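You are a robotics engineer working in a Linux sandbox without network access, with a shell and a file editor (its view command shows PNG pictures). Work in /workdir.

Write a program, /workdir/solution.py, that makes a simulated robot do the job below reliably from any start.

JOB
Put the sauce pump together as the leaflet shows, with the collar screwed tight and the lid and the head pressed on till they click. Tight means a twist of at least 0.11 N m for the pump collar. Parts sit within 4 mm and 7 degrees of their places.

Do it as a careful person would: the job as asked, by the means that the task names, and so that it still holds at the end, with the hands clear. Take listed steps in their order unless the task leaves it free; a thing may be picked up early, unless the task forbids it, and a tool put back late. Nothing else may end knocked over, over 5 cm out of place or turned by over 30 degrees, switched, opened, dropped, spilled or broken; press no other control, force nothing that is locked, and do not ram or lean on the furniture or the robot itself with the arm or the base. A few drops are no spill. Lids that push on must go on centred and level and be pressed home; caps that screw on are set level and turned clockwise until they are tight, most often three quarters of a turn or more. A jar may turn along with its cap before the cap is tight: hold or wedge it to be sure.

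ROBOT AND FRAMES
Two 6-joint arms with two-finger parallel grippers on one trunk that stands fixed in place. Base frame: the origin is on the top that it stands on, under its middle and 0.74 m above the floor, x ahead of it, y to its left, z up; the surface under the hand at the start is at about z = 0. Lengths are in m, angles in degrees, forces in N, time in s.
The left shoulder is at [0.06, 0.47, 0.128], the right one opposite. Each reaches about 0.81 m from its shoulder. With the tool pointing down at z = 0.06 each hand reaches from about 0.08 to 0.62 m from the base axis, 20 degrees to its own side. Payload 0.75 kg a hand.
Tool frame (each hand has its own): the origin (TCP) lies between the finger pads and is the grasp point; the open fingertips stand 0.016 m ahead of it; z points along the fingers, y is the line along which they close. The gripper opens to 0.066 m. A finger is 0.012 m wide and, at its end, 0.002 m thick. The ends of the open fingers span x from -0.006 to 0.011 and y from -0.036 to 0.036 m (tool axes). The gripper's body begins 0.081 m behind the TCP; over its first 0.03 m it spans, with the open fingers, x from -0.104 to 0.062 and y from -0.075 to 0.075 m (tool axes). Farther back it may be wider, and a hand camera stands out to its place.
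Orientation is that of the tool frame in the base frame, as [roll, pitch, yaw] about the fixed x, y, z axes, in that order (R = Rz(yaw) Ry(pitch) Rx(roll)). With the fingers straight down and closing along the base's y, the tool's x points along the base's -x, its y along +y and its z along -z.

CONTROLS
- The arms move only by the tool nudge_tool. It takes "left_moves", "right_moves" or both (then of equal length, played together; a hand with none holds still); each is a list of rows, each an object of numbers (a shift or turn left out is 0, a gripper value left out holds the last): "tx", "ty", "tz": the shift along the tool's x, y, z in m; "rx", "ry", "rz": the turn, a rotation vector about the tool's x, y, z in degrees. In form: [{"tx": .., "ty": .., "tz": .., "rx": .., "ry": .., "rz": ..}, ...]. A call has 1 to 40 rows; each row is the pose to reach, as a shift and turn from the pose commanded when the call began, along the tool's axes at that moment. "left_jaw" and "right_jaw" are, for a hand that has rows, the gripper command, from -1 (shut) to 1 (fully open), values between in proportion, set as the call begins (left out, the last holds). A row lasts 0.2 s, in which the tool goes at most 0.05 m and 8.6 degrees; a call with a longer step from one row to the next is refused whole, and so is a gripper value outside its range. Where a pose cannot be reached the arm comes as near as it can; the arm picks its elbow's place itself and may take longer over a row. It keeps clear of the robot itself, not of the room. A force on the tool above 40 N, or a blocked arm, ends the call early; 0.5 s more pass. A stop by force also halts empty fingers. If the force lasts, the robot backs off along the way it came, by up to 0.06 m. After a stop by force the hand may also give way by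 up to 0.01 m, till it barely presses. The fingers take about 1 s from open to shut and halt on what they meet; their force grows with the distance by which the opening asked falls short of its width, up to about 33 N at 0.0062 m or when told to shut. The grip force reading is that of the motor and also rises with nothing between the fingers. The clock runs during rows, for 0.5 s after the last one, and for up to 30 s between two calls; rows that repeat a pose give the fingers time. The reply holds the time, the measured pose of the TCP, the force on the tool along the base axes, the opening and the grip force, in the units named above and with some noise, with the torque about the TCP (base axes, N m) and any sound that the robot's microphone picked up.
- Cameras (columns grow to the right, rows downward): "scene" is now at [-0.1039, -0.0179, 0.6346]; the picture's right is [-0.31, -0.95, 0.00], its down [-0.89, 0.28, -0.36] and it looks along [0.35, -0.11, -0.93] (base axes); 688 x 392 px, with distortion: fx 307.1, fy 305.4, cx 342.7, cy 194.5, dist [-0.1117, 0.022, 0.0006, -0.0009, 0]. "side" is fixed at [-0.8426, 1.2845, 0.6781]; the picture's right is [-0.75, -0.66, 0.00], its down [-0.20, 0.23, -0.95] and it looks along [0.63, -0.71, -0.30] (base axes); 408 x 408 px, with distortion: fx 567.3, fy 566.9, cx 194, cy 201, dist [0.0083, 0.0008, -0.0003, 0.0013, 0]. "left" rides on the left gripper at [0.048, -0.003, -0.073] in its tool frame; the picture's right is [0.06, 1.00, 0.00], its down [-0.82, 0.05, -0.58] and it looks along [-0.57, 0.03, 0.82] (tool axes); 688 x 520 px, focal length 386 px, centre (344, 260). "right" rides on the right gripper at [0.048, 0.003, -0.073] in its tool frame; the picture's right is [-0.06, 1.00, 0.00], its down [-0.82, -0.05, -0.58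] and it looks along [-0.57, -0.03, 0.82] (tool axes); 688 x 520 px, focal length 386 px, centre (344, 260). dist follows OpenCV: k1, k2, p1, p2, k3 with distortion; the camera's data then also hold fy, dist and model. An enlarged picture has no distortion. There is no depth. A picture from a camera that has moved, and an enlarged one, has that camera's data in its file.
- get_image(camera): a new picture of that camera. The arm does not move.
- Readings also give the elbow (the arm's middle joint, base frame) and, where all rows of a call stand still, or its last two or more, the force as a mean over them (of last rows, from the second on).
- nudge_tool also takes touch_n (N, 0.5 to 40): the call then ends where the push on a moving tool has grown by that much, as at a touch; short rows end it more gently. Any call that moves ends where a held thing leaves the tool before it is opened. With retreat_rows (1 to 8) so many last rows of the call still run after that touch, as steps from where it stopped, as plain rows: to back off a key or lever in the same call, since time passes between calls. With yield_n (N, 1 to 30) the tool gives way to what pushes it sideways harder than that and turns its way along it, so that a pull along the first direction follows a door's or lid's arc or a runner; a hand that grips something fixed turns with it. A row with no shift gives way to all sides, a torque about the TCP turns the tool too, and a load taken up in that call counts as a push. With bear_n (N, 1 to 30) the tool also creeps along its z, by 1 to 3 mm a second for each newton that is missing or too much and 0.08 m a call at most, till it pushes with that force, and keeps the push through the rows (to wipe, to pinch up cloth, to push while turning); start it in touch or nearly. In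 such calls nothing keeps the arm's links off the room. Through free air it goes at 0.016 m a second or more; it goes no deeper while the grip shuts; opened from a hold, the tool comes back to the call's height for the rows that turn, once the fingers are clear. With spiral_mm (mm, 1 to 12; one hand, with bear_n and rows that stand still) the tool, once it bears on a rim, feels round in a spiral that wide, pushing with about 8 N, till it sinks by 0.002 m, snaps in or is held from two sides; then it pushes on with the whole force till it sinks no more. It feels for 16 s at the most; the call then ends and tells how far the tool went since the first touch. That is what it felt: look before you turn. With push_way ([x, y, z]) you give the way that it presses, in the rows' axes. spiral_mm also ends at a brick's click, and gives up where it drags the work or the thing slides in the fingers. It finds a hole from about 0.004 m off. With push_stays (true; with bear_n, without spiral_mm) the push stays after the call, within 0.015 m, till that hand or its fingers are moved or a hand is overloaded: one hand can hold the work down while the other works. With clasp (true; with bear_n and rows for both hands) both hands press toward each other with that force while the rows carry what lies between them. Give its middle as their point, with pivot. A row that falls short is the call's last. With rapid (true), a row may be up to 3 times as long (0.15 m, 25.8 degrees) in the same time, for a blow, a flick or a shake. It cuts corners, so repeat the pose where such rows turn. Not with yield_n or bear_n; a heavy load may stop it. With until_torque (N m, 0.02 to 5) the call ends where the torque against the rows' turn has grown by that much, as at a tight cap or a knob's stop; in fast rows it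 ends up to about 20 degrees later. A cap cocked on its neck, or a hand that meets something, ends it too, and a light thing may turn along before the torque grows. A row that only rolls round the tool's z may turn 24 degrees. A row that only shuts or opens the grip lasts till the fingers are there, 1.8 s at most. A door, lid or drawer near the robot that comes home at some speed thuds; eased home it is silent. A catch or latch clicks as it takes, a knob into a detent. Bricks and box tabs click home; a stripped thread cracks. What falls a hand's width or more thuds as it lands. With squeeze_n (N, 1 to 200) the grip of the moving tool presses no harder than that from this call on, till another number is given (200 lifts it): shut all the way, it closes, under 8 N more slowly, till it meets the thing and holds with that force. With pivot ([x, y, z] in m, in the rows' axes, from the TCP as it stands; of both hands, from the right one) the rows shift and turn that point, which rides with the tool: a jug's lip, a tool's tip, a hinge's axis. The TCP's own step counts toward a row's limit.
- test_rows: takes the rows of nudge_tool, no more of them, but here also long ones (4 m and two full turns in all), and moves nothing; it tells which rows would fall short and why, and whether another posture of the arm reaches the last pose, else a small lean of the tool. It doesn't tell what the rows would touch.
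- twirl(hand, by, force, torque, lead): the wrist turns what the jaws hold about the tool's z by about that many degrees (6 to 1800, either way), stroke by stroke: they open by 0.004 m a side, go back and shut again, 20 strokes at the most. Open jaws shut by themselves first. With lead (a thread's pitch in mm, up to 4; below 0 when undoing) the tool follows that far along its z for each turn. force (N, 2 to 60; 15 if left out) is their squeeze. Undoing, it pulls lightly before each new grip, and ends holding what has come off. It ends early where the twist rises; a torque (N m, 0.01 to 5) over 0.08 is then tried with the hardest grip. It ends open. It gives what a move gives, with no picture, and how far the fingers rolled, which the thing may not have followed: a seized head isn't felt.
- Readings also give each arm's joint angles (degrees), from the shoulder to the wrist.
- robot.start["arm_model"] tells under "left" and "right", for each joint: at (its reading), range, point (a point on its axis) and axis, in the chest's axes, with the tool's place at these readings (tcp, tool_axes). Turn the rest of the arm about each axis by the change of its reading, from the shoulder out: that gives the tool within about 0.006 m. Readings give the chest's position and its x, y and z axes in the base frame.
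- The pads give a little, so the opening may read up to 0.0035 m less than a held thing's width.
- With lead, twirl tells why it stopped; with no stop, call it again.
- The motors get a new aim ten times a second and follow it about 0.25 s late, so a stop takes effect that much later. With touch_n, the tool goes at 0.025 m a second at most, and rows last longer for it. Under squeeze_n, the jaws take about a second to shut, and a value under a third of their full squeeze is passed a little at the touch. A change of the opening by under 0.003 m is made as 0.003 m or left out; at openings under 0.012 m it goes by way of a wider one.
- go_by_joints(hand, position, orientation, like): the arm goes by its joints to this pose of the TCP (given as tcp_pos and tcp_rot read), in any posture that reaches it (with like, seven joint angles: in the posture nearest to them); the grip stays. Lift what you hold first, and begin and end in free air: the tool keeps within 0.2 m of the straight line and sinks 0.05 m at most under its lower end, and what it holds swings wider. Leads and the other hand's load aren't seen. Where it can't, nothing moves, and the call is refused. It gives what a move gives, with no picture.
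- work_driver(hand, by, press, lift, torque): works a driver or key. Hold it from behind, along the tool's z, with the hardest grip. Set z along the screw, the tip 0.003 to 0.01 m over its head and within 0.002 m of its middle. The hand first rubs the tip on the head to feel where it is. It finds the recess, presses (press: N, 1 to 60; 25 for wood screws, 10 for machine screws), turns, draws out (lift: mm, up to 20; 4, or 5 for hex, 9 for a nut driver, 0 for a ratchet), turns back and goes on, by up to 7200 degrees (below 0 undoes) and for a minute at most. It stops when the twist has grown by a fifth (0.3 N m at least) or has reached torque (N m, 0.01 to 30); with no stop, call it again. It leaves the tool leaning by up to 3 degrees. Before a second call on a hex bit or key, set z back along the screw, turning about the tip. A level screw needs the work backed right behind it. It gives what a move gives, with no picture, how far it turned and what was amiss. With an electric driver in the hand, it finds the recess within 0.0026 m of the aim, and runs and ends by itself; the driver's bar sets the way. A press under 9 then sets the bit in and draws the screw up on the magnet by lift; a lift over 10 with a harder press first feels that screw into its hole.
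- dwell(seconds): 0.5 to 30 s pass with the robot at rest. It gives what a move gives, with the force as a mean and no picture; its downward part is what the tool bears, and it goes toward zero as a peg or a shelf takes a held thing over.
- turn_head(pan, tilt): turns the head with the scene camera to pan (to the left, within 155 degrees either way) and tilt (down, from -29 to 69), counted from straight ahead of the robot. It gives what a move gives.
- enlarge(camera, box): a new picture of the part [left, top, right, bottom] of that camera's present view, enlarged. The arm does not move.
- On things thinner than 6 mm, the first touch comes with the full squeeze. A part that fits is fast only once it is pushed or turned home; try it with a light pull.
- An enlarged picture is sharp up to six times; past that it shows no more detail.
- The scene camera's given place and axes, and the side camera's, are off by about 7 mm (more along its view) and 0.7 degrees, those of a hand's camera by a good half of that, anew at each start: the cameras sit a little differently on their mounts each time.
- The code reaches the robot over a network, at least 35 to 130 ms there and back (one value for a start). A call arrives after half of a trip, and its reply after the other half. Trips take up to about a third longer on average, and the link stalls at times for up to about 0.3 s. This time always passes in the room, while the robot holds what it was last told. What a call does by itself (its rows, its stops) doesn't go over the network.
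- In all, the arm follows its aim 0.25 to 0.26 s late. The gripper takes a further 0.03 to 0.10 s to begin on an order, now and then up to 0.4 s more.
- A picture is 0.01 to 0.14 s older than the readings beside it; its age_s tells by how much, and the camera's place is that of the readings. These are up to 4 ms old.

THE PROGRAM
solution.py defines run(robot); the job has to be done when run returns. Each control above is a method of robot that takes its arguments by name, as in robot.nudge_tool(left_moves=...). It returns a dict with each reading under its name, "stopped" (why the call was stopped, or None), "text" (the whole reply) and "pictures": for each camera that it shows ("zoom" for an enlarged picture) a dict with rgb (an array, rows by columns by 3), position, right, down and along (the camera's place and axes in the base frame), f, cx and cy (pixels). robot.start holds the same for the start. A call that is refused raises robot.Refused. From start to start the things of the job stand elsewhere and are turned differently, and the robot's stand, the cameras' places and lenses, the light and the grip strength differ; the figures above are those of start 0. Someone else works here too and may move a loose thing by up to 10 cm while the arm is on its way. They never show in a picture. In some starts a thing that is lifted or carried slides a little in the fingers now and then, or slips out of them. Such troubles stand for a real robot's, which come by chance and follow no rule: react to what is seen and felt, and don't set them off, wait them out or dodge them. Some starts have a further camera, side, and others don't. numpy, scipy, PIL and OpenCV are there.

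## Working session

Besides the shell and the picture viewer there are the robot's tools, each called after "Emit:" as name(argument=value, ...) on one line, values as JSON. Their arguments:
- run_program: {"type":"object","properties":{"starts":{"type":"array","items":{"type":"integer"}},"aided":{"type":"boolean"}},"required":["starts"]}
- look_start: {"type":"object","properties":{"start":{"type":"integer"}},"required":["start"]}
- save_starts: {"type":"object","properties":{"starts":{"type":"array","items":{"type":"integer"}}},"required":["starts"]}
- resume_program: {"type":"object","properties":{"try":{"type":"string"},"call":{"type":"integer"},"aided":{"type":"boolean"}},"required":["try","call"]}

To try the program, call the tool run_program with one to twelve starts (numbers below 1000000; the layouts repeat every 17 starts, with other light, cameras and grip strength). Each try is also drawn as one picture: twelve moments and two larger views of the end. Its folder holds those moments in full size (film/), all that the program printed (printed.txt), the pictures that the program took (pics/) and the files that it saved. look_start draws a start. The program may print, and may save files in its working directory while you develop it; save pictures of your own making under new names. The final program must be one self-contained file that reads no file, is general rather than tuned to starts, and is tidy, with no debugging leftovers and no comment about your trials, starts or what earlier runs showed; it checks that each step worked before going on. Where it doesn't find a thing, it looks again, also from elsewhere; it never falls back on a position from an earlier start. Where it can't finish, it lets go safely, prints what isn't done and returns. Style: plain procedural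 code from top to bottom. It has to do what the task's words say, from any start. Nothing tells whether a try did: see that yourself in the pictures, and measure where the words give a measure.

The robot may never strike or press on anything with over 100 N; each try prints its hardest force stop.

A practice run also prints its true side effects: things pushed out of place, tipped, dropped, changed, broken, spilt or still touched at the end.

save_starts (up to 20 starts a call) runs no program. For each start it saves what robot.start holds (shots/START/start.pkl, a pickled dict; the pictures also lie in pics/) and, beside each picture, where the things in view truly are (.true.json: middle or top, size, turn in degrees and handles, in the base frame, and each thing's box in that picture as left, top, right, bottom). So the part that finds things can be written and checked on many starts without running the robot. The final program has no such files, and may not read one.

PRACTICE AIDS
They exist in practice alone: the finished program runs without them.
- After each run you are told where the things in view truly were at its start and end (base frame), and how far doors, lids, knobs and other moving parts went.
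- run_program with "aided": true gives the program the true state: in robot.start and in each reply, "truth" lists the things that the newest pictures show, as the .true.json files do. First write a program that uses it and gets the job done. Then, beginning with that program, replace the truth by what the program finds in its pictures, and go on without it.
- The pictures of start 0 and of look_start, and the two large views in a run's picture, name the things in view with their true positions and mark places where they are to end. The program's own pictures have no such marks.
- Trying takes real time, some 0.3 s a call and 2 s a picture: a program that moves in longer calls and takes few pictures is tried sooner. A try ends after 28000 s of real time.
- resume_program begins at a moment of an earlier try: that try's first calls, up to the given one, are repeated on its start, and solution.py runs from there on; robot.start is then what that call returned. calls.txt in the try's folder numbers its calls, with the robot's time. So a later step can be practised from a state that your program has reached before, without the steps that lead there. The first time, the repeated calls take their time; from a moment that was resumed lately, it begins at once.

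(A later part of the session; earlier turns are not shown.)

Emit:
run_program(starts=[1,5,13,9], aided=true)

```text
start 1: the program ran to its end; ended at 846 s after 642 calls; force stops 0; side effects: none; picture: runs/019_start1/film.png
truly, at the start (base frame, m): sauce pot middle [0.205, -0.033, 0.059], turned 126.0 degrees; pump barrel middle [0.33, -0.182, 0.073], turned 55.0 degrees; valve ball middle [0.238, -0.274, 0.015], turned 43.0 degrees; pump spring middle [0.273, -0.284, 0.046], turned -174.0 degrees; pump plunger middle [0.196, -0.282, 0.058], turned -81.0 degrees; pot lid middle [0.316, 0.193, 0.028], turned 73.0 degrees; pump collar middle [0.133, 0.21, 0.026], turned 162.0 degrees; pump head middle [0.147, 0.126, 0.024], turned -111.0 degrees; sauce pump leaflet middle [0.504, 0.02, 0.133], turned -91.0 degrees; sauce pump cap board middle [0.255, 0.17, 0.009], turned -90.0 degrees; sauce pump works board middle [0.239, -0.235, 0.017], turned -81.0 degrees
truly, at the end (base frame, m): sauce pot middle [0.205, -0.034, 0.059], turned 126.0 degrees; pump barrel middle [0.205, -0.033, 0.094], turned 79.0 degrees; valve ball middle [0.204, -0.032, 0.041], turned -79.0 degrees; pump spring middle [0.205, -0.033, 0.089], turned 86.0 degrees; pump plunger middle [0.205, -0.033, 0.176], turned 69.0 degrees; pot lid middle [0.205, -0.034, 0.124], turned 42.0 degrees; pump collar middle [0.205, -0.034, 0.148], turned 179.0 degrees; pump head middle [0.225, -0.019, 0.228], turned 126.0 degrees; sauce pump works board middle [0.239, -0.236, 0.017], turned -81.0 degrees; sauce pump cap board middle [0.255, 0.17, 0.009], turned -90.0 degrees; label feeder middle [0.226, 0.64, 0.038], turned -90.0 degrees
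Setback: the spring does not go in
Setback: the spring does not go in
Setback: the spring does not go in
The sauce pump is put together.
real 1053 s, cpu 102 s

start 5: the program ran to its end; ended at 846 s after 627 calls; force stops 0; side effects: none; picture: runs/019_start5/film.png
truly, at the start (base frame, m): sauce pot middle [0.236, -0.03, 0.059], turned 33.0 degrees; pump barrel middle [0.374, -0.257, 0.073], turned -113.0 degrees; valve ball middle [0.23, -0.23, 0.015], turned -23.0 degrees; pump spring middle [0.2, -0.177, 0.046], turned 49.0 degrees; pump plunger middle [0.24, -0.27, 0.058], turned -90.0 degrees; pot lid middle [0.378, 0.196, 0.028], turned -175.0 degrees; pump collar middle [0.206, 0.21, 0.026], turned -117.0 degrees; pump head middle [0.235, 0.128, 0.024], turned -90.0 degrees; sauce pump cap board middle [0.305, 0.17, 0.009], turned -90.0 degrees; sauce pump works board middle [0.29, -0.23, 0.017], turned -90.0 degrees; sauce pump leaflet middle [0.547, -0.163, 0.133], turned -83.0 degrees
truly, at the end (base frame, m): sauce pot middle [0.236, -0.03, 0.059], turned 33.0 degrees; pump barrel middle [0.236, -0.03, 0.094], turned -72.0 degrees; valve ball middle [0.236, -0.03, 0.041], turned 22.0 degrees; pump spring middle [0.235, -0.03, 0.089], turned 67.0 degrees; pump plunger middle [0.236, -0.031, 0.176], turned 165.0 degrees; pot lid middle [0.236, -0.03, 0.124], turned 47.0 degrees; pump collar middle [0.236, -0.03, 0.148], turned -67.0 degrees; pump head middle [0.25, -0.051, 0.227], turned 34.0 degrees; sauce pump works board middle [0.29, -0.23, 0.017], turned -90.0 degrees; sauce pump cap board middle [0.304, 0.17, 0.009], turned -90.0 degrees; label feeder middle [0.276, 0.64, 0.038], turned -90.0 degrees; sauce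 pump leaflet middle [0.547, -0.163, 0.133], turned -83.0 degrees
Setback: the left arm cannot reach its aim
Setback: the left arm cannot reach its aim
Setback: the spring does not go in
Setback: the spring does not go in
The sauce pump is put together.
real 1035 s, cpu 104 s

start 13: the program ran to its end; ended at 979 s after 691 calls; force stops 0; side effects: pump head is still touched; picture: runs/019_start13/film.png
truly, at the start (base frame, m): sauce pot middle [0.145, -0.013, 0.059], turned -94.0 degrees; pump barrel middle [0.219, -0.164, 0.073], turned 90.0 degrees; valve ball middle [0.267, -0.311, 0.015], turned -23.0 degrees; pump spring middle [0.143, -0.141, 0.038], turned 170.0 degrees; pump plunger middle [0.138, -0.284, 0.058], turned -88.0 degrees; pot lid middle [0.272, 0.213, 0.028], turned 84.0 degrees; pump collar middle [0.096, 0.228, 0.026], turned 115.0 degrees; pump head middle [0.133, 0.115, 0.024], turned -18.0 degrees; sauce pump works board middle [0.187, -0.242, 0.017], turned -88.0 degrees; label feeder middle [0.176, 0.64, 0.038], turned -90.0 degrees; sauce pump leaflet middle [0.453, -0.007, 0.133], turned -90.0 degrees; sauce pump cap board middle [0.205, 0.17, 0.009], turned -90.0 degrees
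truly, at the end (base frame, m): sauce pot middle [0.145, -0.014, 0.059], turned -94.0 degrees; pump barrel middle [0.146, -0.014, 0.094], turned 103.0 degrees; pump spring middle [0.146, -0.014, 0.089], turned -54.0 degrees; pump plunger middle [-0.025, -0.113, 0.009], turned -1.0 degrees; pot lid middle [0.145, -0.014, 0.124], turned 57.0 degrees; pump collar middle [0.145, -0.014, 0.148], turned 144.0 degrees; pump head middle [0.121, -0.015, 0.249], turned -93.0 degrees; sauce pump cap board middle [0.205, 0.17, 0.009], turned -90.0 degrees; sauce pump works board middle [0.187, -0.242, 0.017], turned -88.0 degrees; sauce pump leaflet middle [0.453, -0.007, 0.133], turned -90.0 degrees
Setback: the right arm was stopped: stopped in row 6 (right hand): the held thing left the tool; the commanded pose is now the measured one
Setback: the head did not click
Setback: the head did not click
Setback: the head did not click
  r = _umath_linalg.det(a, signature=signature)
    raise LinAlgError("SVD did not converge")
numpy.linalg.LinAlgError: SVD did not converge

real 1129 s, cpu 106 s

start 9: the program ran to its end; ended at 751 s after 538 calls; force stops 0; side effects: none; picture: runs/019_start9/film.png
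truly, at the start (base frame, m): sauce pot middle [0.184, -0.05, 0.059], turned 75.0 degrees; pump barrel middle [0.371, -0.384, 0.016], turned 20.0 degrees; valve ball middle [0.09, -0.221, 0.007], turned 25.0 degrees; pump spring middle [0.152, -0.174, 0.046], turned -57.0 degrees; pump plunger middle [0.19, -0.27, 0.058], turned -90.0 degrees; pot lid middle [0.315, 0.17, 0.028], turned -90.0 degrees; pump collar middle [0.137, 0.207, 0.026], turned -62.0 degrees; pump head middle [0.126, 0.116, 0.024], turned -79.0 degrees; label feeder middle [0.226, 0.64, 0.038], turned -90.0 degrees; sauce pump works board middle [0.24, -0.23, 0.017], turned -90.0 degrees; sauce pump cap board middle [0.255, 0.17, 0.009], turned -90.0 degrees; sauce pump leaflet middle [0.497, -0.049, 0.133], turned -90.0 degrees
truly, at the end (base frame, m): sauce pot middle [0.184, -0.05, 0.059], turned 75.0 degrees; pump barrel middle [0.184, -0.049, 0.094], turned 126.0 degrees; pump spring middle [0.184, -0.049, 0.089], turned -36.0 degrees; pump plunger middle [0.184, -0.05, 0.176], turned 60.0 degrees; pot lid middle [0.184, -0.05, 0.124], turned 120.0 degrees; pump collar middle [0.184, -0.05, 0.148], turned -41.0 degrees; pump head middle [0.208, -0.056, 0.227], turned 76.0 degrees; sauce pump works board middle [0.24, -0.23, 0.017], turned -90.0 degrees; sauce pump cap board middle [0.255, 0.17, 0.009], turned -90.0 degrees; label feeder middle [0.226, 0.64, 0.038], turned -90.0 degrees; sauce pump leaflet middle [0.497, -0.049, 0.133], turned -90.0 degrees
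The sauce pump is put together.
real 929 s, cpu 90 s
```

```bash
cd /workdir && grep -v -E "drive|settle|truth|jaws" runs/019_start13/log.txt | cut -c1-190 | sed -n '/install spring/,$p' | head -230
```

```text
 210/ 320 c181  install spring
 210/ 320 c181   survey
 215/ 329 c191   fetch spring
 215/ 329 c191    choose_grasp spring
 215/ 333 c191     -> choose_grasp (right,7347) cpu 3.9
 228/ 341 c193    obs 30 spring [48] pot [82] | spring [-3.4  2.   0.1] 5.1 | right [ 6.2 -6.5 -3. ] 0.5 | pot [0.4 0.4 0. ] 0.0 err [10.7 -0.4  0.1]
 228/ 341 c193    choose_grasp spring (right)
 228/ 344 c193     -> choose_grasp (right,7347) cpu 3.0
 228/ 344 c193    close_on right spring 7347
 238/ 352 c198     obs 31 spring [46] pot [83] | spring [-0.8 -0.7 -0.1] 0.4 | right [ 0.1 -0.8  0.3] 0.9 | pot [0.2 1.1 0. ] 0.0 err [ 9.8 -1.2 -0. ]
 241/ 354 c200    lift spring
 243/ 358 c202    obs 32 spring [44] pot [68] | spring [-1.5 -0.5  0.5] 0.3 | right [-0.2 -0.7  0.2] 0.2 | pot [-0.1 -0.1  0. ] 0.0 err [ 9.7 -1.4  1.3]
 243/ 358 c202   insert spring
 258/ 373 c205    line_up spring (right,scene,left)
 258/ 377 c208     obs 33 spring [40 50 56] pot [66 73 67] | spring [2.  2.5 5.1] 2.1 | left [-0.   0.4  0.2] 0.3 | right [2.6 2.1 4.4] 1.1 | pot [-0.6 -0.9  0. ] 0.0 err [9.8 0.6 1.7]
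 263/ 384 c213     obs 34 spring [39 36 28] pot [62 73 67] | spring [-1.8  0.9 -0.2] 4.2 | left [0.2 0.3 0.2] 0.0 | right [-0.1 -0.2  0.1] 0.6 | pot [-0.4 -0.   0. ] 0.0 err [8.  0.8 1. ]
 267/ 391 c218     obs 35 spring [43 51 55] pot [58 72 67] | spring [ 2.1 -1.2  0.5] 4.2 | left [-0.  -0.  -0.2] 0.1 | right [0.4 0.1 0.5] 0.1 | pot [-0.   0.1  0. ] 0.0 err [9.3 0.1 1.2]
 273/ 400 c224     obs 36 spring [46 53 58] pot [60 72 66] | spring [0.3 0.3 0.1] 0.7 | left [-0.2  0.  -0.2] 0.1 | right [-0.   0.1  0.2] 0.2 | pot [-0. -0.  0.] 0.0 err [9.  0.4 0.9]
 273/ 400 c224    sink spring 0.007
 276/ 406 c228    obs 37 spring [45 55 53] pot [61 71 67] | spring [ 0.1 -0.1 -0.1] 0.1 | left [0.1 0.1 0. ] 0.1 | right [ 0.1 -0.1 -0.3] 0.1 | pot [-0.  0.  0.] 0.0 err [9.1 0.6 1.5]
 276/ 406 c228    sink spring 0.023
 280/ 415 c232    obs 38 spring [47 52 51] pot [59 72 68] | spring [ 0.4  0.1 -0.2] 0.4 | left [-0.2 -0.   0. ] 0.0 | right [ 0.5 -0.1 -0.2] 0.1 | pot [-0.  -0.1  0. ] 0.0 err [ 9.  -0.   1.
 280/ 415 c232    sink spring 0.040
 283/ 423 c236    obs 39 spring [44 53 55] pot [61 71 68] | spring [0.4 0.  0.4] 0.1 | left [-0.  -0.   0.2] 0.0 | right [0.3 0.2 0. ] 0.1 | pot [-0.1  0.   0. ] 0.0 err [ 8.8 -0.   1.1]
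 283/ 423 c236    sink spring 0.056
 290/ 429 c239   is_seated spring
 293/ 434 c241    obs 40 pot [72] pot [72] | pot [ 0.  -0.4  0. ] 0.0 | right [ 0.7 -0.2  1.6] 0.3 err [ 9.7 -0.9 -0. ]
 293/ 435 c242    obs 41 spring [0] pot [51] | spring [ 0.4 -0.2  0. ] 0.0 | right [ 0.1  0.1 -1. ] 0.4 | pot [ 0.4 -0.2  0. ] 0.0 err [9.7 1.2 0.8]
 293/ 435 c242    -> is_seated True cpu 1.2
 293/ 435 c242  install plunger
 293/ 435 c242   survey
 299/ 444 c252   fetch plunger
 299/ 444 c252    choose_grasp plunger
 299/ 445 c252     -> choose_grasp (right,1085) cpu 1.1
 305/ 448 c254    obs 42 plunger [72] pot [0] | plunger [ 0.6  0.5 -0.1] 2.2 | right [ 0.1 -0.5  1. ] 0.2 err [13.6 -1.8  0.1]
 305/ 449 c254    choose_grasp plunger (right)
 305/ 449 c254     -> choose_grasp (right,1085) cpu 0.9
 305/ 449 c254    close_on right plunger 1085
 311/ 453 c258     obs 43 plunger [47] pot [0] | plunger [-5.7 -4.1 -0.3] 5.3 | right [ 1.1 -0.4 -0.4] 0.3 err [ 7.9 -5.9 -0.2]
 314/ 455 c260    lift plunger
 316/ 458 c262    obs 44 plunger [37] pot [0] | plunger [-2.3 -2.6  0.6] 4.5 | right [-0.5 -0.1  1. ] 0.3 err [ 6.3 -8.9  0.6]
 316/ 458 c262   insert plunger
 327/ 466 c264    line_up plunger (right,scene,left)
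 327/ 469 c267     obs 45 plunger [45 41 18] pot [61 74 66] | plunger [-5.6 -2.   4.7] 8.7 | left [-0.   0.2  0.6] 0.3 | right [-1.3 -0.4 -0.2] 1.0 | pot [0.2 0.1 0. ] 0.0 err [13.5  1.7  4.
 330/ 474 c271     obs 46 plunger [41 37 13] pot [60 72 65] | plunger [-0.8 -0.6  1.1] 0.7 | left [ 0.  -0.1  0.1] 0.1 | right [-0.9 -0.7 -0.4] 0.6 | pot [-0. -0.  0.] 0.0 err [12.6  1.3  6.
 336/ 482 c277     obs 47 plunger [46 35 14] pot [75 73 68] | plunger [-0.2 -0.1  0.8] 0.2 | left [-0.2  0.2 -0.2] 0.0 | right [-0.3 -0.2 -0. ] 0.2 | pot [ 0.1 -0.1  0. ] 0.0 err [12.5  1.1 
 336/ 482 c277    sink plunger 0.007
 343/ 489 c280        TEXT nudge_tool ['heard: thud', 'stopped in row 6 (right hand): the held thing left the tool; the commanded pose is now the measured one'] stopped in row 6 (right hand)
 343/ 489 c280     !! SETBACK the right arm was stopped: stopped in row 6 (right hand): the held thing left the tool; the commanded pose is now the measured one
 343/ 489 c280  recover
 348/ 491 c283  install plunger
 348/ 491 c283   is_seated plunger
 348/ 494 c285    obs 48 plunger [41 19] pot [83 72] | plunger [1.5 1.5 0.1] 2.2 | right [-0.1 -0.3 -0.4] 0.4 | pot [ 0.1 -0.1  0. ] 0.0 err [181.  100.7 168.5]
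 348/ 494 c285    -> is_seated True cpu 1.2
 348/ 494 c285  install collar
 348/ 494 c285   survey
 361/ 505 c296   fetch collar
 361/ 505 c296    choose_grasp collar
 361/ 506 c296     -> choose_grasp (left,5910) cpu 0.8
 370/ 510 c298    obs 49 collar [77] pot [0] | collar [0.4 0.2 0.3] 1.5 | left [-2.3  1.7 -1. ] 1.1 err [7.6 0.3 0.8]
 370/ 510 c298    choose_grasp collar (left)
 370/ 511 c298     -> choose_grasp (left,5910) cpu 0.7
 370/ 511 c298    close_on left collar 5910
 376/ 514 c302     obs 50 collar [74] pot [0] | collar [0.5 0.1 0.1] 0.1 | left [-0.5 -0.1 -0.2] 0.2 err [8.1 0.4 0.9]
 382/ 518 c306    lift collar
 384/ 521 c308    obs 51 collar [79] pot [0] | collar [-1.3  0.3  0. ] 0.3 | left [-0.1  0.3  0.1] 0.1 err [7.9 0.3 0.5]
 384/ 521 c308   insert collar
 395/ 529 c310    line_up collar (left,scene,right)
 395/ 533 c313     obs 52 collar [70 72 58] pot [61 63 38] | collar [0.3 0.1 0.8] 0.3 | left [ 0.3 -0.1  0.9] 0.3 | right [-0.3  1.6  2.1] 0.5 | pot [0.2 0.1 0. ] 0.0 err [9.  0.3 1.6]
 400/ 539 c318     obs 53 collar [70 63 74] pot [54 65 51] | collar [-0.1  0.1 -0.1] 0.2 | left [-0.   0.1 -0.1] 0.2 | right [ 0.  -0.3  1.2] 0.2 | pot [-0.  -0.1  0. ] 0.0 err [9.1 0.3 1. ]
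 404/ 545 c323     obs 54 collar [71 65 78] pot [56 66 50] | collar [ 0.  -0.1  0.1] 0.1 | left [ 0.  -0.1  0.1] 0.1 | right [0.  0.1 0.4] 0.1 | pot [0. 0. 0.] 0.0 err [ 9.7 -0.6  1.5]
 404/ 546 c323    sink collar 0.007
 407/ 550 c327    obs 55 collar [72 64 76] pot [52 66 54] | collar [-0.2  0.1 -0.3] 0.1 | left [-0.2  0.1 -0.4] 0.1 | right [-0.   0.   0.1] 0.1 | pot [ 0. -0.  0.] 0.0 err [ 9.  -0.3  0.9]
 407/ 551 c327    sink collar 0.024
 411/ 555 c331    obs 56 collar [73 64 76] pot [53 58 48] | collar [ 0.  -0.4  0.4] 0.1 | left [ 0.  -0.4  0.4] 0.1 | right [-0.1  0.3  0.2] 0.1 | pot [ 0.1 -0.   0. ] 0.0 err [ 9.5 -0.3  1.
 411/ 555 c331    sink collar 0.041
 414/ 560 c335    obs 57 collar [72 62 77] pot [55 50 37] | collar [0.1 0.  0.4] 0.1 | left [ 0.1 -0.2  0.3] 0.1 | right [ 0.1 -0.  -0. ] 0.1 | pot [-0.1 -0.1  0. ] 0.0 err [8.9 0.  1.2]
 414/ 561 c335    sink collar 0.058
 420/ 565 c338   is_seated collar
 422/ 569 c342    obs 58 collar [75 81 71] pot [47 48 41] | collar [ 0.   0.3 -0. ] 0.0 | left [0.4 0.1 0. ] 0.0 | right [-0.9 -0.1 -0.3] 0.8 | pot [0.2 0.2 0. ] 0.0 err [ 9.6 -0.6  1.8]
 422/ 569 c342    -> is_seated True cpu 1.1
 422/ 569 c342  survey
 431/ 582 c353  screw_collar
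 439/ 589 c357   obs 59 collar [78 85] pot [54 78] | collar [ 0.3  0.2 -0.4] 0.2 | right [0.1 0.8 0.3] 0.5 | pot [0.1 0.2 0. ] 0.0 err [ 9.9 -0.5  1.3]
 442/ 593 c360   obs 60 collar [76 81] pot [65 80] | collar [0.2 0.2 0. ] 0.2 | right [ 0.3 -0.4 -1. ] 0.3 | pot [0.1 0.1 0. ] 0.0 err [10.1 -0.3  1.4]
 457/ 613 c363   roll 98.0 q6 46.1 M [-0.21, -0.14, 0.1] collar 0.154 116.0 lid 58.0 pot -94.0
 462/ 620 c368   obs 61 collar [74 80] pot [62 82] | collar [-0.  -0.1 -0.8] 0.1 | right [0.  0.2 0.6] 0.1 | pot [ 0.  -0.1  0. ] 0.0 err [10.1  0.5  0.6]
 491/ 649 c379   roll 98.0 q6 47.4 M [-0.6, -0.25, 0.13] collar 0.153 18.0 lid 58.0 pot -94.0
 496/ 656 c384   obs 62 collar [73 85] pot [57 82] | collar [-0.  -0.1 -0.6] 0.4 | right [-0.1 -0.2  0.2] 0.1 | pot [-0.  -0.1  0. ] 0.0 err [10.1  0.4  1. ]
 520/ 677 c395   roll 98.0 q6 47.6 M [-0.22, -0.13, 0.14] collar 0.152 -78.0 lid 58.0 pot -94.0
 525/ 684 c400   obs 63 collar [70 82] pot [52 82] | collar [-0.1  0.1 -0.6] 0.4 | right [0.2 0.2 0.3] 0.2 | pot [-0.1 -0.   0. ] 0.0 err [9.9 0.5 1.4]
 549/ 704 c411   roll 98.0 q6 47.7 M [-0.24, -0.06, 0.11] collar 0.151 -176.0 lid 58.0 pot -94.0
 555/ 711 c416   obs 64 collar [69 81] pot [58 83] | collar [-0.2 -0.1 -0.5] 0.0 | right [-0.2  0.1  0.4] 0.2 | pot [-0.  -0.2  0. ] 0.0 err [9.8 0.5 1.9]
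 573/ 726 c422   roll 98.0 q6 47.4 M [-0.55, -0.3, 0.12] collar 0.15 85.0 lid 58.0 pot -94.0
 578/ 731 c427   obs 65 collar [73 84] pot [63 82] | collar [ 0.  -0.3 -1.2] 0.1 | right [ 0.1 -0.4 -0.2] 0.2 | pot [ 0.1 -0.   0. ] 0.0 err [9.8 0.2 1.7]
 605/ 755 c438   roll 98.0 q6 47.9 M [-0.67, -0.27, 0.12] collar 0.149 -13.0 lid 58.0 pot -94.0
 610/ 761 c443   obs 66 collar [74 84] pot [62 83] | collar [ 0.1  0.  -0.9] 0.2 | right [ 0.1 -0.  -0.2] 0.2 | pot [0. 0. 0.] 0.0 err [9.9 0.2 1.9]
 629/ 777 c450   roll 98.0 q6 47.2 M [-0.25, -0.29, 0.12] collar 0.149 -109.0 lid 58.0 pot -94.0
 634/ 783 c455   obs 67 collar [75 82] pot [57 82] | collar [ 0.  -0.1 -0.8] 0.2 | right [0.  0.3 0.4] 0.2 | pot [ 0.1 -0.   0. ] 0.0 err [9.9 0.  1.1]
 649/ 797 c459   roll 98.0 q6 47.4 M [-0.23, -0.22, 0.16] collar 0.148 154.0 lid 58.0 pot -94.0
 654/ 803 c464   obs 68 collar [74 84] pot [62 82] | collar [ 0.1  0.1 -0.9] 0.2 | right [ 0.2  0.1 -0.2] 0.2 | pot [-0.  0.  0.] 0.0 err [10.   0.2  1.1]
 662/ 810 c469      TEXT nudge_tool ['stopped in row 4 (right hand): the torque grew by the amount asked; the commanded pose is now the measured one'] stopped in row 4 (right hand): the torq
 662/ 810 c469   roll 98.0 q6 -44.0 M [-0.07, 0.06, -0.14] collar 0.148 147.0 lid 58.0 pot -94.0
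 663/ 810 c470   roll 0.7 q6 -44.0 M [0.05, -0.15, -0.05] collar 0.148 147.0 lid 58.0 pot -94.0
 664/ 811 c471   roll 0.7 q6 -44.0 M [0.0, -0.1, 0.23] collar 0.148 147.0 lid 58.0 pot -94.0
 665/ 812 c472   roll 0.7 q6 -43.1 M [0.01, -0.15, 0.33] collar 0.148 146.0 lid 58.0 pot -94.0
 666/ 812 c473   roll 0.7 q6 -42.7 M [0.0, -0.07, 0.33] collar 0.148 145.0 lid 57.0 pot -94.0
 666/ 813 c474   roll 0.7 q6 -42.0 M [0.08, -0.18, 0.33] collar 0.148 145.0 lid 57.0 pot -94.0
 667/ 814 c475   roll 0.7 q6 -41.2 M [0.07, -0.17, 0.38] collar 0.148 144.0 lid 57.0 pot -94.0
 671/ 818 c480   obs 69 collar [74 82] pot [58 81] | collar [-0.  -0.  -0.1] 0.1 | right [ 0.  0. -0.] 0.0 | pot [-0. -0.  0.] 0.0 err [10.   0.1  1. ]
 675/ 819 c482  install head
 675/ 819 c482   survey
 680/ 826 c492   read_label
 686/ 829 c495    obs 70 pot [61] pot [61] | pot [ 0.  -0.1  0. ] 0.0 | left [-0.3  0.2  0. ] 0.3 err [10.3 -0.2 -0. ]
 694/ 833 c498    obs 71 pot [63] pot [63] | pot [-0.2 -1.   0. ] 0.0 | right [ 0.9 -0.4  3.6] 0.7 err [10.1 -1.2 -0. ]
 699/ 835 c499    LABEL 72 175 true -184.0
 699/ 835 c499   fetch head
 699/ 835 c499    choose_grasp head
 699/ 836 c499     -> choose_grasp (left,1163) cpu 0.8
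 704/ 838 c501    obs 73 head [71] pot [0] | head [0.2 0.8 1.1] 0.8 | left [ 0.8  2.1 -0.4] 1.0 
 704/ 838 c501    choose_grasp head (left)
 704/ 838 c501     -> choose_grasp (left,1096) cpu 0.3
 704/ 838 c501    close_on left head 1096
 709/ 841 c505     obs 74 head [73] pot [0] | head [-0.5  0.3  0.5] 0.9 | left [ 0.  -0.1 -0. ] 0.4 
 714/ 846 c508    lift head
 716/ 849 c510    obs 75 head [72] pot [0] | head [-0.2  0.8  0.8] 0.4 | left [-0.1  0.8  0.8] 0.2 
 716/ 849 c510   insert head
 726/ 859 c512    line_up head (left,scene,right)
 726/ 862 c515     obs 76 head [75 84 74] pot [57 78 62] | head [ 0.9  2.8 -2.3] 5.8 | left [ 1.4  0.6 -0.3] 0.6 | right [-0.8  2.9  3.2] 0.8 | pot [0.3 1.4 0. ] 0.0 
 732/ 871 c521     obs 77 head [75 84 78] pot [64 76 62] | head [ 0.   0.1 -0.1] 0.1 | left [ 0.1  0.1 -0.1] 0.1 | right [ 0.3 -0.2 -0.7] 0.3 | pot [-0.   0.3  0. ] 0.0 
 739/ 880 c528     obs 78 head [76 85 76] pot [65 78 67] | head [-0.   0.  -0.5] 0.2 | left [-0.1  0.1 -0.3] 0.1 | right [-0.1 -0.1 -0.1] 0.1 | pot [0.1 0.2 0. ] 0.0 
 739/ 880 c528    sink head 0.007
 742/ 883 c529    press head
 762/ 913 c543     !! SETBACK the head did not click
 762/ 913 c543  recover
 764/ 916 c544   lift head
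 767/ 920 c545  install head
 767/ 920 c545   survey
 775/ 932 c556   read_label
 780/ 940 c559    obs 79 pot [64] pot [64] | pot [-0.5  0.1  0. ] 0.0 | left [ 0.6  0.8 -0.5] 0.4 err [ 9.3  0.7 -0. ]
 789/ 950 c562    obs 80 pot [69] pot [69] | pot [-0.5 -0.1  0. ] 0.0 | right [0.5 2.2 2.6] 0.5 err [ 8.9  0.7 -0. ]
 794/ 955 c563    LABEL 81 177 true -184.0
 794/ 955 c563   insert head
 801/ 962 c565    line_up head (left,scene,right)
 801/ 966 c568     obs 82 head [74 85 70] pot [64 75 64] | head [1.8 1.7 0.3] 4.7 | left [1.1 1.1 0.1] 0.4 | right [-0.7  2.   2. ] 0.5 | pot [ 0.9 -0.1  0. ] 0.0 
 806/ 974 c573     obs 83 head [70 83 76] pot [66 77 65] | head [-0.1  0.2 -0.2] 0.1 | left [-0.   0.2 -0.2] 0.1 | right [-0.  -0.2 -0.3] 0.1 | pot [-0.   0.2  0. ] 0.0 
 819/ 988 c584     obs 84 head [73 81 75] pot [67 79 68] | head [0.3 0.2 0.1] 0.1 | left [0.3 0.2 0.2] 0.1 | right [-0.1  0.1  0.2] 0.0 | pot [-0.  0.  0.] 0.0 
 827/1000 c592     obs 85 head [72 83 74] pot [67 80 67] | head [-0.   0.2 -0.1] 0.1 | left [-0.   0.2 -0.2] 0.1 | right [-0.1 -0.  -0.1] 0.1 | pot [0.  0.1 0. ] 0.0 
 827/1000 c592    sink head 0.007
 832/1003 c593    press head
 849/1022 c605     !! SETBACK the head did not click
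 849/1022 c605  recover
 851/1023 c606   lift head
 854/1025 c607  install head
 854/1025 c607   survey
 861/1036 c618   read_label
 867/1041 c621    obs 86 pot [67] pot [67] | pot [-0.1 -0.3  0. ] 0.0 | left [ 0.5  0.8 -0.1] 0.2 err [ 9.7  0.4 -0. ]
 875/1048 c624    obs 87 pot [68] pot [68] | pot [-0.3  0.   0. ] 0.0 | right [1.  1.5 2.5] 0.5 err [ 9.4  0.4 -0. ]
 880/1051 c625    LABEL 88 177 true -184.0
 880/1051 c625   insert head
 887/1056 c627    line_up head (left,scene,right)
 887/1059 c630     obs 89 head [71 86 71] pot [65 77 64] | head [0.9 1.1 0.1] 1.1 | left [0.9 1.  0.2] 0.3 | right [-0.9  1.6  1.7] 0.6 | pot [0.4 0.2 0. ] 0.0 
 892/1066 c635     obs 90 head [73 85 75] pot [68 79 64] | head [ 0.2  0.1 -0.1] 0.1 | left [ 0.2  0.1 -0.1] 0.1 | right [-0.  -0.1 -0. ] 0.1 | pot [-0.   0.1  0. ] 0.0 
 904/1076 c645     obs 91 head [71 84 74] pot [69 81 69] | head [0.2 0.1 0.1] 0.1 | left [0.2 0.  0.1] 0.0 | right [-0.1 -0.  -0.3] 0.1 | pot [0. 0. 0.] 0.0 
 904/1077 c645    sink head 0.007
 909/1079 c647    press head
 924/1092 c658     !! SETBACK the head did not click
 924/1092 c658  recover
 926/1094 c659   lift head
 931/1097 c661  install head
 931/1097 c661   survey
 939/1105 c672   read_label
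 945/1109 c675    obs 92 pot [65] pot [65] | pot [-0.1 -0.2  0. ] 0.0 | left [0.3 0.7 0.1] 0.3 err [ 9.8  0.4 -0. ]
 953/1114 c678    obs 93 pot [66] pot [66] | pot [-0.3  0.1  0. ] 0.0 | right [1.1 1.8 2.3] 0.5 err [ 9.5  0.5 -0. ]
 958/1116 c679    LABEL 94 177 true -184.0
 958/1116 c679   insert head
 965/1120 c681    line_up head (left,scene,right)
 965/1123 c684     obs 95 head [74 84 75] pot [68 77 64] | head [ 1.2  1.8 -2.8] 9.3 | left [1.  0.8 0. ] 0.4 | right [-0.7  1.7  1.2] 0.7 | pot [ 0.4 -0.   0. ] 0.0 
 979/1129 c691  Traceback (most recent call last):
  File "solution.py", line 1821, in run
    try: globals().get('experiment',_run)(_Robot(robot))
         ~~~~~~~~~~~~~~~~~~~~~~~~~~~~~~~~^^^^^^^^^^^^^^^
  File "solution.py", line 1723, in run
    while steps and persist(robot, *steps[0][1:]):
                    ~~~~~~~^^^^^^^^^^^^^^^^^^^^^^
  File "solution.py", line 1703, in persist
    step(robot, *arguments)
    ~~~~^^^^^^^^^^^^^^^^^^^
  File "solution.py", line 1748, in g
    try: r=f(*a,**k)
           ~^^^^^^^^
  File "solution.py", line 1671, in install
    insert(robot, name)
    ~~~~~~^^^^^^^^^^^^^
  File "solution.py", line 1748, in g
    try: r=f(*a,**k)
           ~^^^^^^^^
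  File "solution.py", line 1569, in insert
    line_up(robot, name, turn, cameras)
    ~~~~~~~^^^^^^^^^^^^^^^^^^^^^^^^^^^^
  File "solution.py", line 1748, in g
    try: r=f(*a,**k)
           ~^^^^^^^^
  File "solution.py", line 1527, in line_up
    ~~~~~~^^^^^^^^^^^^^^^^^^^^^^^^^^^^^^^^^^^^^^^^^^^^^^^^^^^^^^^^^^^^^^^^^^
                                            ~~~~~~~^^^^^^^^^^^^^^^^^^^^^^^^^^^^^^^
    nudge(robot, hand, tool, point, weights)
    ~~~~~^^^^^^^^^^^^^^^^^^^^^^^^^^^^^^^^^^^
  File "solution.py", line 1801, in nudge
    a=miss(hand,tool,point); q=ARMS[hand]['q'].copy(); l=ARMS[hand]['lead']-SAG; r=_nudge(robot,hand,tool,point,weights,free); b=miss(hand,tool,point)
                                                                                                                                 ~~~~^^^^^^^^^^^^^^^^^
  File "solution.py", line 871, in miss
    return twist_between(world(hand) @ pose(point), tool @ pose(point))
  File "solution.py", line 60, in twist_between
    return np.r_[B[:3, 3] - A[:3, 3], Rotation.from_matrix(B[:3, :3] @ A[:3, :3].T).as_rotvec()]
                                      ~~~~~~~~~~~~~~~~~~~~^^^^^^^^^^^^^^^^^^^^^^^^^
  File "scipy/spatial/transform/_rotation.pyx", line 1159, in scipy.spatial.transform._rotation.Rotation.from_matrix
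    u, s, vh = gufunc(a, signature=signature)
               ~~~~~~^^^^^^^^^^^^^^^^^^^^^^^^
    raise LinAlgError("SVD did not converge")
numpy.linalg.LinAlgError: SVD did not converge

 979/1129 c691  FINAL pot [0.145, -0.014, 0.059] y-94.0 t0; barrel [0.146, -0.014, 0.094] y103.0 t0; ball [0.146, -0.015, 0.041] y37.0 t26; spring [0.146, -0.014, 0.089] y-54.0 t0; plunger [
 979/1129 c691  END
```

```bash
cd /workdir && cat > dev/cat.py <<'E'
import sys,cv2,numpy as np
d=sys.argv[1]; ims=[cv2.imread(f'{d}/o{int(n):03d}.jpg') for n in sys.argv[2:]]
tiles=[im[:,i:i+688] for im in ims for i in range(0,im.shape[1],688)]
while len(tiles)%3: tiles.append(np.zeros_like(tiles[0]))
out=np.vstack([np.hstack(tiles[i:i+3]) for i in range(0,len(tiles),3)])
cv2.imwrite('/workdir/tmp/cat.jpg',cv2.resize(out,None,fx=0.85,fy=0.85,interpolation=cv2.INTER_AREA))
E
python3 dev/cat.py runs/019_start13 42 43 44 47 48
```

```text
(no output)
```

View /workdir/tmp/cat.jpg

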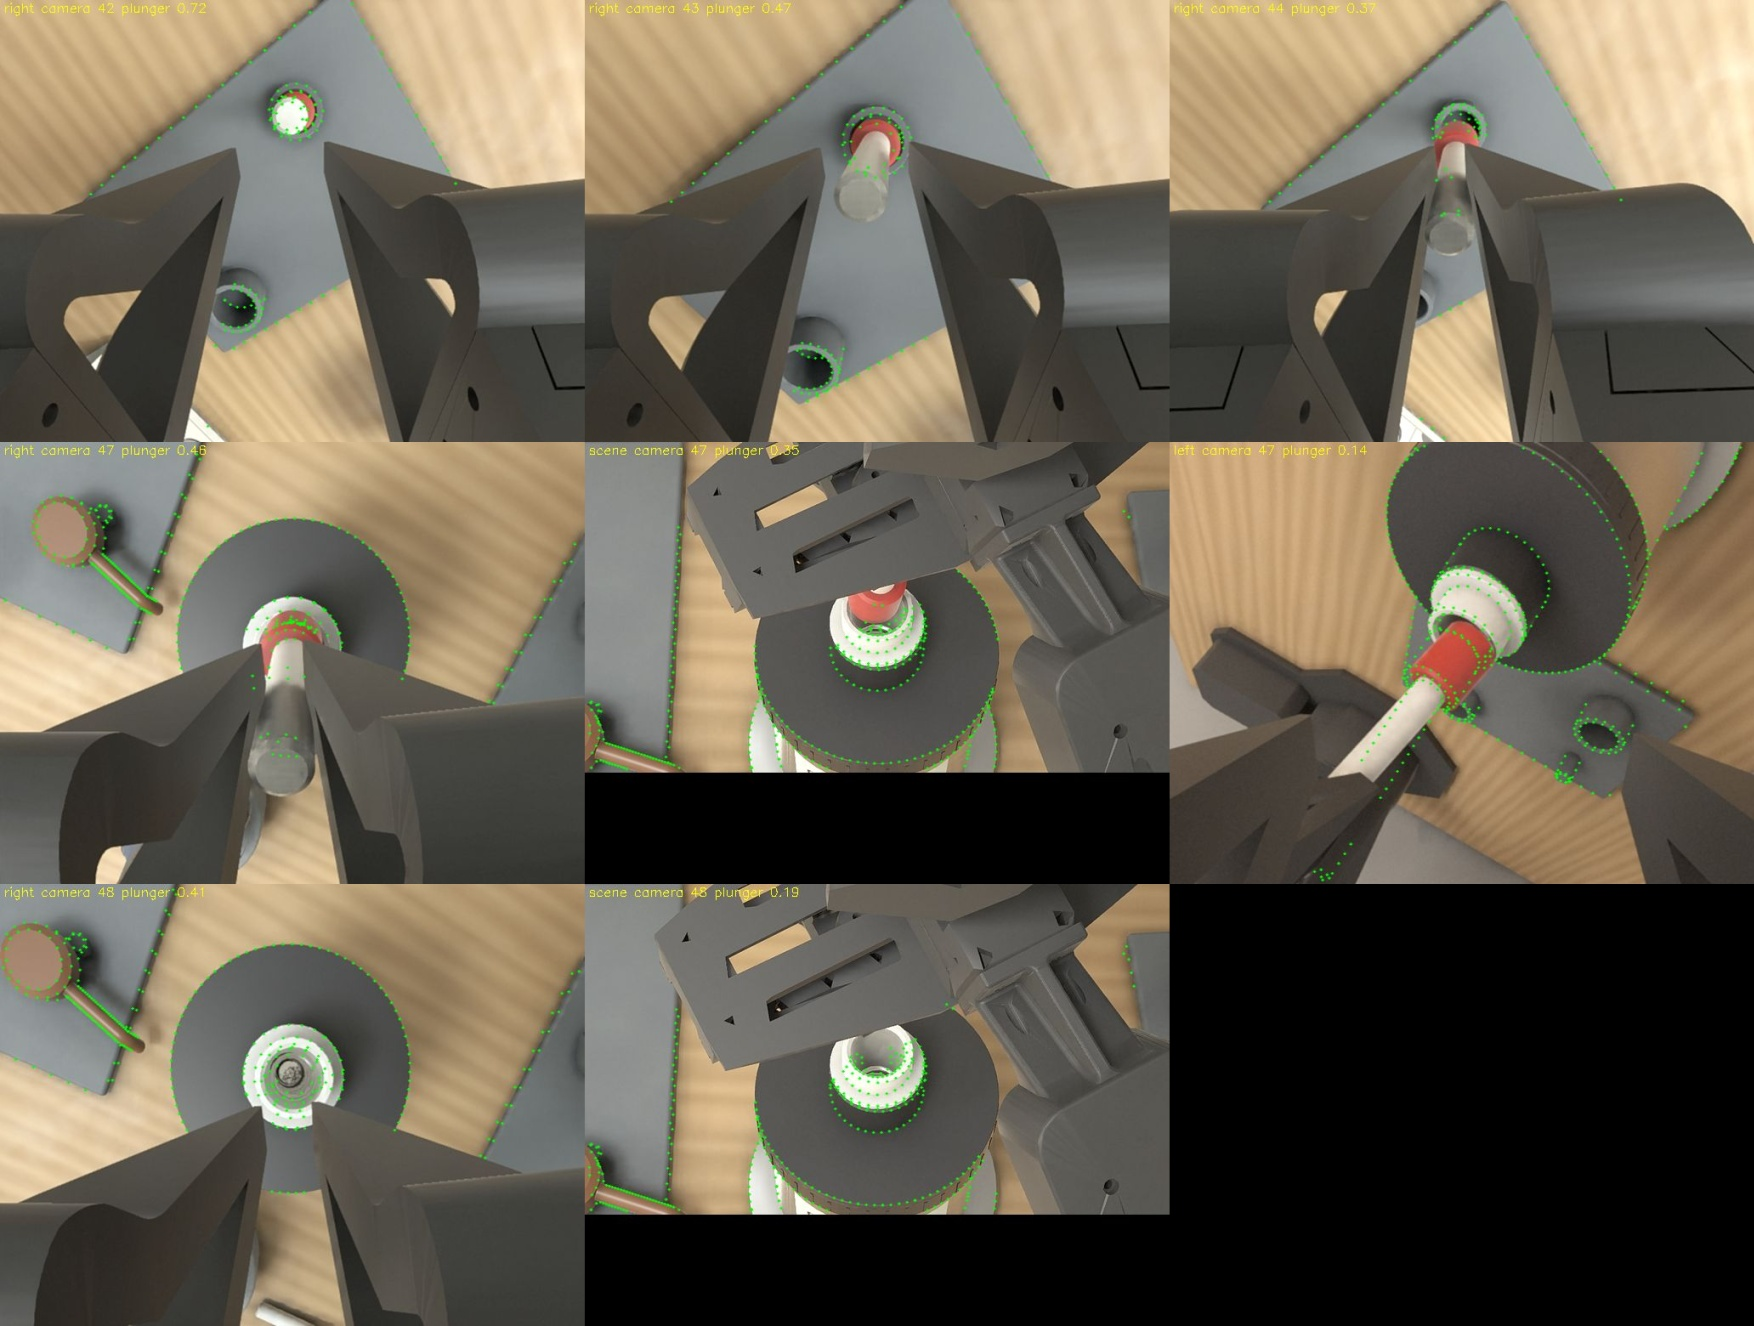

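```bash
cd /workdir && grep -v -E "truth|jaws" runs/019_start1/log.txt | cut -c1-200 | sed -n '/install spring/,/install plunger/p' | grep -v -E "survey|choose|drive" | head -100
```

```text
 230/ 342 c205  install spring
 235/ 350 c215   fetch spring
 244/ 360 c217    obs 31 spring [48] pot [0] | spring [-0.2 -1.3 -0.5] 0.5 | right [ 2.8 -1.3 -2.7] 1.6 err [-7.3 -2.1 -1. ]
 244/ 363 c217    close_on right spring 3357
 250/ 366 c219     settle right [-5.4 11.2  2.9] 1.8 -> [ 0.4  0.5 -0.9] 0.6 in 1
 252/ 367 c220     settle right [-15.6  28.1 -17.6] 0.6 -> [-0.1 -0.4 -0. ] 0.3 in 1
 252/ 368 c221     obs 32 spring [43] pot [63] | spring [-0.1 -0.4 -0.4] 0.9 | right [ 0.6 -1.8  1.2] 0.2 | pot [-1.5  4.2  0. ] 0.0 err [-7.4 -2.5 -1.3]
 254/ 369 c222     settle right [-1.2  1.3 -1.6] 1.4 -> [-0.4 -0.7  0.2] 0.6 in 1
 255/ 370 c223    lift spring
 257/ 372 c224     settle right [ 0.   0.  48.1] 0.0 -> [ 3.2 -0.  -1.2] 0.4 in 1
 257/ 374 c225    obs 33 spring [41] pot [66] | spring [-1.4  1.2  2.3] 3.1 | right [-0.4 -0.1  0. ] 0.2 | pot [ 0.7 -0.2  0. ] 0.0 err [-8.4 -1.2  2.2]
 257/ 374 c225   insert spring
 264/ 379 c227    line_up spring (right,scene,left)
 264/ 383 c230     obs 34 spring [37 38 31] pot [57 73 73] | spring [ 0.3 -0.2  2.9] 3.4 | left [-0.   0.6 -2.5] 0.8 | right [ 0.9 -0.7  2.7] 0.6 | pot [ 0.9 -3.5  0. ] 0.0 err [-7.6  0.3  4.6]
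 268/ 386 c232     settle right [  1.1  -6.7 -17.7] 3.5 -> [0.8 0.9 1.3] 0.4 in 2
 268/ 390 c235     obs 35 spring [43 38 30] pot [61 72 72] | spring [-0.7  0.8  0.5] 0.9 | left [-0.3 -0.   0.3] 0.3 | right [ 0.2  0.5 -0.6] 0.5 | pot [-0.1 -0.1  0. ] 0.0 err [-8.   1.4  5.2]
 273/ 393 c237     settle right [ 1.6  0.5 -6.4] 1.1 -> [ 0.4 -0.  -0.8] 1.1 in 2
 273/ 397 c240     obs 36 spring [41 31 26] pot [57 71 71] | spring [-0.7  0.1 -0. ] 1.0 | left [ 0.   0.1 -0.1] 0.1 | right [ 0.  0. -0.] 0.1 | pot [0.1 0.1 0. ] 0.0 err [-8.7  1.1  4.6]
 275/ 399 c241     settle right [ 1.8 -0.3 -0.9] 1.6 -> [ 0.3 -0.3  0.3] 1.3 in 1
 275/ 402 c244     obs 37 spring [40 32 25] pot [61 72 71] | spring [ 0.5 -0.3 -0.1] 1.3 | left [ 0.1 -0.1  0.3] 0.0 | right [-0.1  0.1  0.1] 0.1 | pot [0. 0. 0.] 0.0 err [-8.9  0.9  4.3]
 275/ 402 c244    sink spring 0.007
 282/ 408 c247     !! SETBACK the spring does not go in
 282/ 408 c247  recover
 284/ 411 c248   lift spring
 289/ 418 c251    settle right [ 0.   0.  19.7] 0.0 -> [-3.4  0.6  0.4] 1.4 in 3
 289/ 418 c251  install spring
 297/ 431 c262   insert spring
 309/ 440 c264    line_up spring (right,scene,left)
 309/ 443 c267     obs 38 spring [36 38 21] pot [54 82 68] | spring [ 2.3 -0.5  0.4] 1.8 | left [-0.8  0.2 -0.8] 0.4 | right [ 1.9 -1.  -0.6] 1.4 | pot [0.1 0.2 0. ] 0.0 err [-3.4  2.3  5.6]
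 322/ 454 c276     settle right [  4.7   1.6 -11.4] 1.8 -> [-0.5  0.6 -0.9] 0.4 in 9
 322/ 457 c279     obs 39 spring [35 36 25] pot [56 85 66] | spring [-1.   0.2  0.3] 0.8 | left [ 0.2  0.3 -0.2] 0.1 | right [ 0.1 -0.2  0.4] 0.2 | pot [-0.1 -0.1  0. ] 0.0 err [-4.5  2.8  5.3]
 322/ 457 c279    sink spring 0.007
 329/ 463 c282     !! SETBACK the spring does not go in
 329/ 463 c282  recover
 331/ 466 c283   lift spring
 336/ 470 c286    settle right [ 0.   0.  18.7] 0.0 -> [2.7 0.9 2.4] 1.5 in 3
 336/ 470 c286  install spring
 346/ 483 c297   insert spring
 356/ 490 c299    line_up spring (right,scene,left)
 356/ 494 c302     obs 40 spring [40 26 24] pot [53 73 69] | spring [ 2.3 -1.9  0.1] 4.5 | left [-0.  -0.1 -0.9] 0.4 | right [ 0.9 -0.4 -0.1] 1.4 | pot [0.3 0.  0. ] 0.0 err [-8.1  0.2  3.9]
 359/ 496 c303     settle right [-7.7  2.4 -6. ] 4.8 -> [-0.9 -0.4  0.6] 0.5 in 1
 359/ 499 c306     obs 41 spring [40 31 30] pot [59 72 69] | spring [-0.1  0.   0.4] 1.3 | left [ 0.   0.  -0.1] 0.0 | right [ 0.1 -0.   0.3] 0.3 | pot [ 0.  -0.1  0. ] 0.0 err [-8.2  0.6  4.8]
 368/ 507 c312     settle right [-1.2  0.2 -7. ] 1.5 -> [ 0.3 -0.2  0.1] 1.7 in 6
 368/ 511 c315     obs 42 spring [37 34 28] pot [61 72 68] | spring [ 0.3  0.2 -0.5] 0.4 | left [-0.2 -0.   0. ] 0.1 | right [ 0.2  0.3 -0.4] 0.1 | pot [ 0.1 -0.1  0. ] 0.0 err [-8.1  0.1  5.2]
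 368/ 511 c315    sink spring 0.007
 375/ 518 c318     !! SETBACK the spring does not go in
 375/ 518 c318  recover
 377/ 521 c319   lift spring
 382/ 525 c322    settle right [ 0.   0.  20.3] 0.0 -> [-0.9  1.4  3.4] 0.7 in 3
 382/ 525 c322  install spring
 390/ 537 c333   insert spring
 402/ 544 c335    line_up spring (right,scene,left)
 402/ 547 c338     obs 43 spring [34 42 48] pot [58 81 68] | spring [-1.5 -2.3  2.2] 7.6 | left [ 0.3 -0.6 -0.6] 0.3 | right [ 0.9 -1.   0.5] 0.8 | pot [ 0.1 -0.1  0. ] 0.0 err [-6.   0.9  5.9]
 405/ 550 c339     settle right [ 10.9   3.4 -10.3] 8.7 -> [ 0.1 -0.2  2. ] 0.9 in 1
 405/ 553 c342     obs 44 spring [38 44 42] pot [60  0 67] | spring [ 0.4 -0.4  0.1] 0.7 | left [0.1 0.2 0.2] 0.3 | right [ 0.1 -0.4 -0.1] 0.3 | pot [-0.1 -0.4  0. ] 0.0 err [-6.4 -0.5  6.1]
 411/ 558 c346     settle right [-0.5  0.2 -5. ] 1.4 -> [ 0.  -0.6  0.4] 0.5 in 4
 411/ 561 c349     obs 45 spring [36 43 38] pot [60  0 68] | spring [-0.1  0.1  0.1] 1.6 | left [ 0.1  0.  -0.4] 0.0 | right [0.5 0.1 0.1] 0.2 | pot [0.3 0.3 0. ] 0.0 err [-6.8 -0.3  5.8]
 411/ 561 c349    sink spring 0.007
 414/ 566 c353    obs 46 spring [44 38 48] pot [58 65 67] | spring [-0.1 -0.6 -0.6] 3.0 | left [-0.3 -0.2  0.2] 0.1 | right [-0.4 -0.3 -0.8] 0.1 | pot [-0.2 -0.2  0. ] 0.0 err [-6.4 -0.7  5.8]
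 414/ 566 c353    sink spring 0.029
 419/ 573 c358    obs 47 spring [40 44 35] pot [64 69 66] | spring [0.  0.5 0.5] 3.8 | left [-0.2  0.3 -0.1] 0.1 | right [-0.2  0.1  0.7] 0.2 | pot [-0.2  0.2  0. ] 0.0 err [-7.  -0.2  6.1]
 419/ 573 c358    sink spring 0.051
 425/ 580 c361   is_seated spring
 429/ 584 c363    obs 48 pot [69] pot [69] | pot [0.  0.1 0. ] 0.0 | right [-0.3  0.5  0.5] 0.2 err [-6.  -0.6  0. ]
 429/ 585 c364    obs 49 spring [0] pot [51] | spring [-0.6  1.1  0. ] 0.0 | right [-0.4 -1.  -1.3] 1.3 | pot [-0.6  1.1  0. ] 0.0 err [-6.9  0.4  0.4]
 429/ 585 c364    -> is_seated True cpu 1.0
 429/ 585 c364  install plunger
```

```bash
cd /workdir && grep -B14 -A3 "cannot reach" runs/019_start5/log.txt | cut -c1-220
```

```text
  58/  79 c48     obs 6 lid [54 77 69] pot [ 0 74 72] | lid [-1.3  0.8  0.2] 1.6 | left [-1.4  1.5  0.2] 1.9 | right [ 1.7 -1.6  1.8] 1.3 | pot [-0.1 -0.4  0. ] 0.0 err [-3.  -2.   0.7]
  60/  82 c49     settle left [  1.5   0.3 -14.7] 1.7 -> [-0.   1.1  0. ] 0.4 in 1
  60/  87 c52     obs 7 lid [54 76 65] pot [ 0 77 66] | lid [ 0.4 -0.2  0.6] 0.1 | left [ 0.4 -0.1  0.6] 0.1 | right [-0.   0.5  0.4] 0.1 | pot [ 0.  -0.1  0. ] 0.0 err [-2.9 -2.6  0.6]
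  73/ 102 c60     settle left [-0.4  1.2 -7.6] 0.4 -> [-0.1  0.1  2.3] 1.3 in 8
  73/ 106 c63     obs 8 lid [55 84 64] pot [ 0 78 78] | lid [-0.1 -0.3  0.9] 0.1 | left [-0.1 -0.3  0.9] 0.1 | right [0.3 0.2 0.5] 0.2 | pot [ 0.1 -0.2  0. ] 0.0 err [-3.2 -2.2  0.6]
  73/ 106 c63    sink lid 0.007
  75/ 108 c64    press lid
  77/ 110 c65     drive left n1 push 6 want [ 0. -0. -0.] short [-0.4  0.6  2.5] F [1.6, -3.0, 3.5] w 38.3
  78/ 112 c66     drive left n1 push 8 want [-0.4  0.6  0. ] short [-0.2 -0.   1.9] F [4.1, -8.8, 6.6] w 38.3
  80/ 114 c67     drive left n1 push 11 want [-0.2 -0.   0. ] short [-0.2  0.1  0.9] F [4.4, -11.6, 11.7] w 38.3
  81/ 116 c68     drive left n1 push 14 want [-0.2  0.1  0. ] short [-0.2 -0.1  0.5] F [5.6, -10.2, 13.8] w 38.3
  82/ 118 c69        TEXT nudge_tool ['heard: snap'] None
  82/ 118 c69     drive left n1 push 16 want [-0.2 -0.1 -0. ] short [-0.8 -1.   1.4] F [-2.9, 9.3, 14.9] w 38.4
  86/ 124 c71    jaws {'left_jaw': 0.44} 0.0475 0.066
  86/ 124 c71    !! SETBACK the left arm cannot reach its aim
  86/ 124 c71  recover
  89/ 127 c73   jaws {'left_jaw': 0.71} 0.0565 0.066
  89/ 127 c73   !! SETBACK the left arm cannot reach its aim
  89/ 127 c73  install lid
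  89/ 127 c73   is_seated lid
  89/ 130 c75    obs 9 lid [58 85] pot [18 78] | lid [0.  0.4 1.7] 0.1 | left [-0.2 -0.2  0.8] 0.3 | pot [0.1 0.  0. ] 0.0 err [-2.5 -1.9  1.7]
```

```bash
cd /workdir && python3 dev/cat.py runs/019_start1 32 33 36 41 && grep -B30 -m1 "cannot reach" runs/019_start5/log.txt | grep "drive.* q" | cut -c1-220
```

```text
  54/  69 c44    drive left n2 push 0 want [-146.8 -223.4   90.2] short [ 0.4  0.6 -1.5] F [-4.9, 13.3, -4.5] w 38.3 q [-71.  38.  42.   1. 100. 109.]
  58/  74 c45    drive right n1 push 0 want [ -51.   186.  -108.8] short [ 1.3 -1.8  2.7] F [1.9, -0.9, 4.4] w 66.0 q [ 33. -20. 139.  73.  52. -72.]
```

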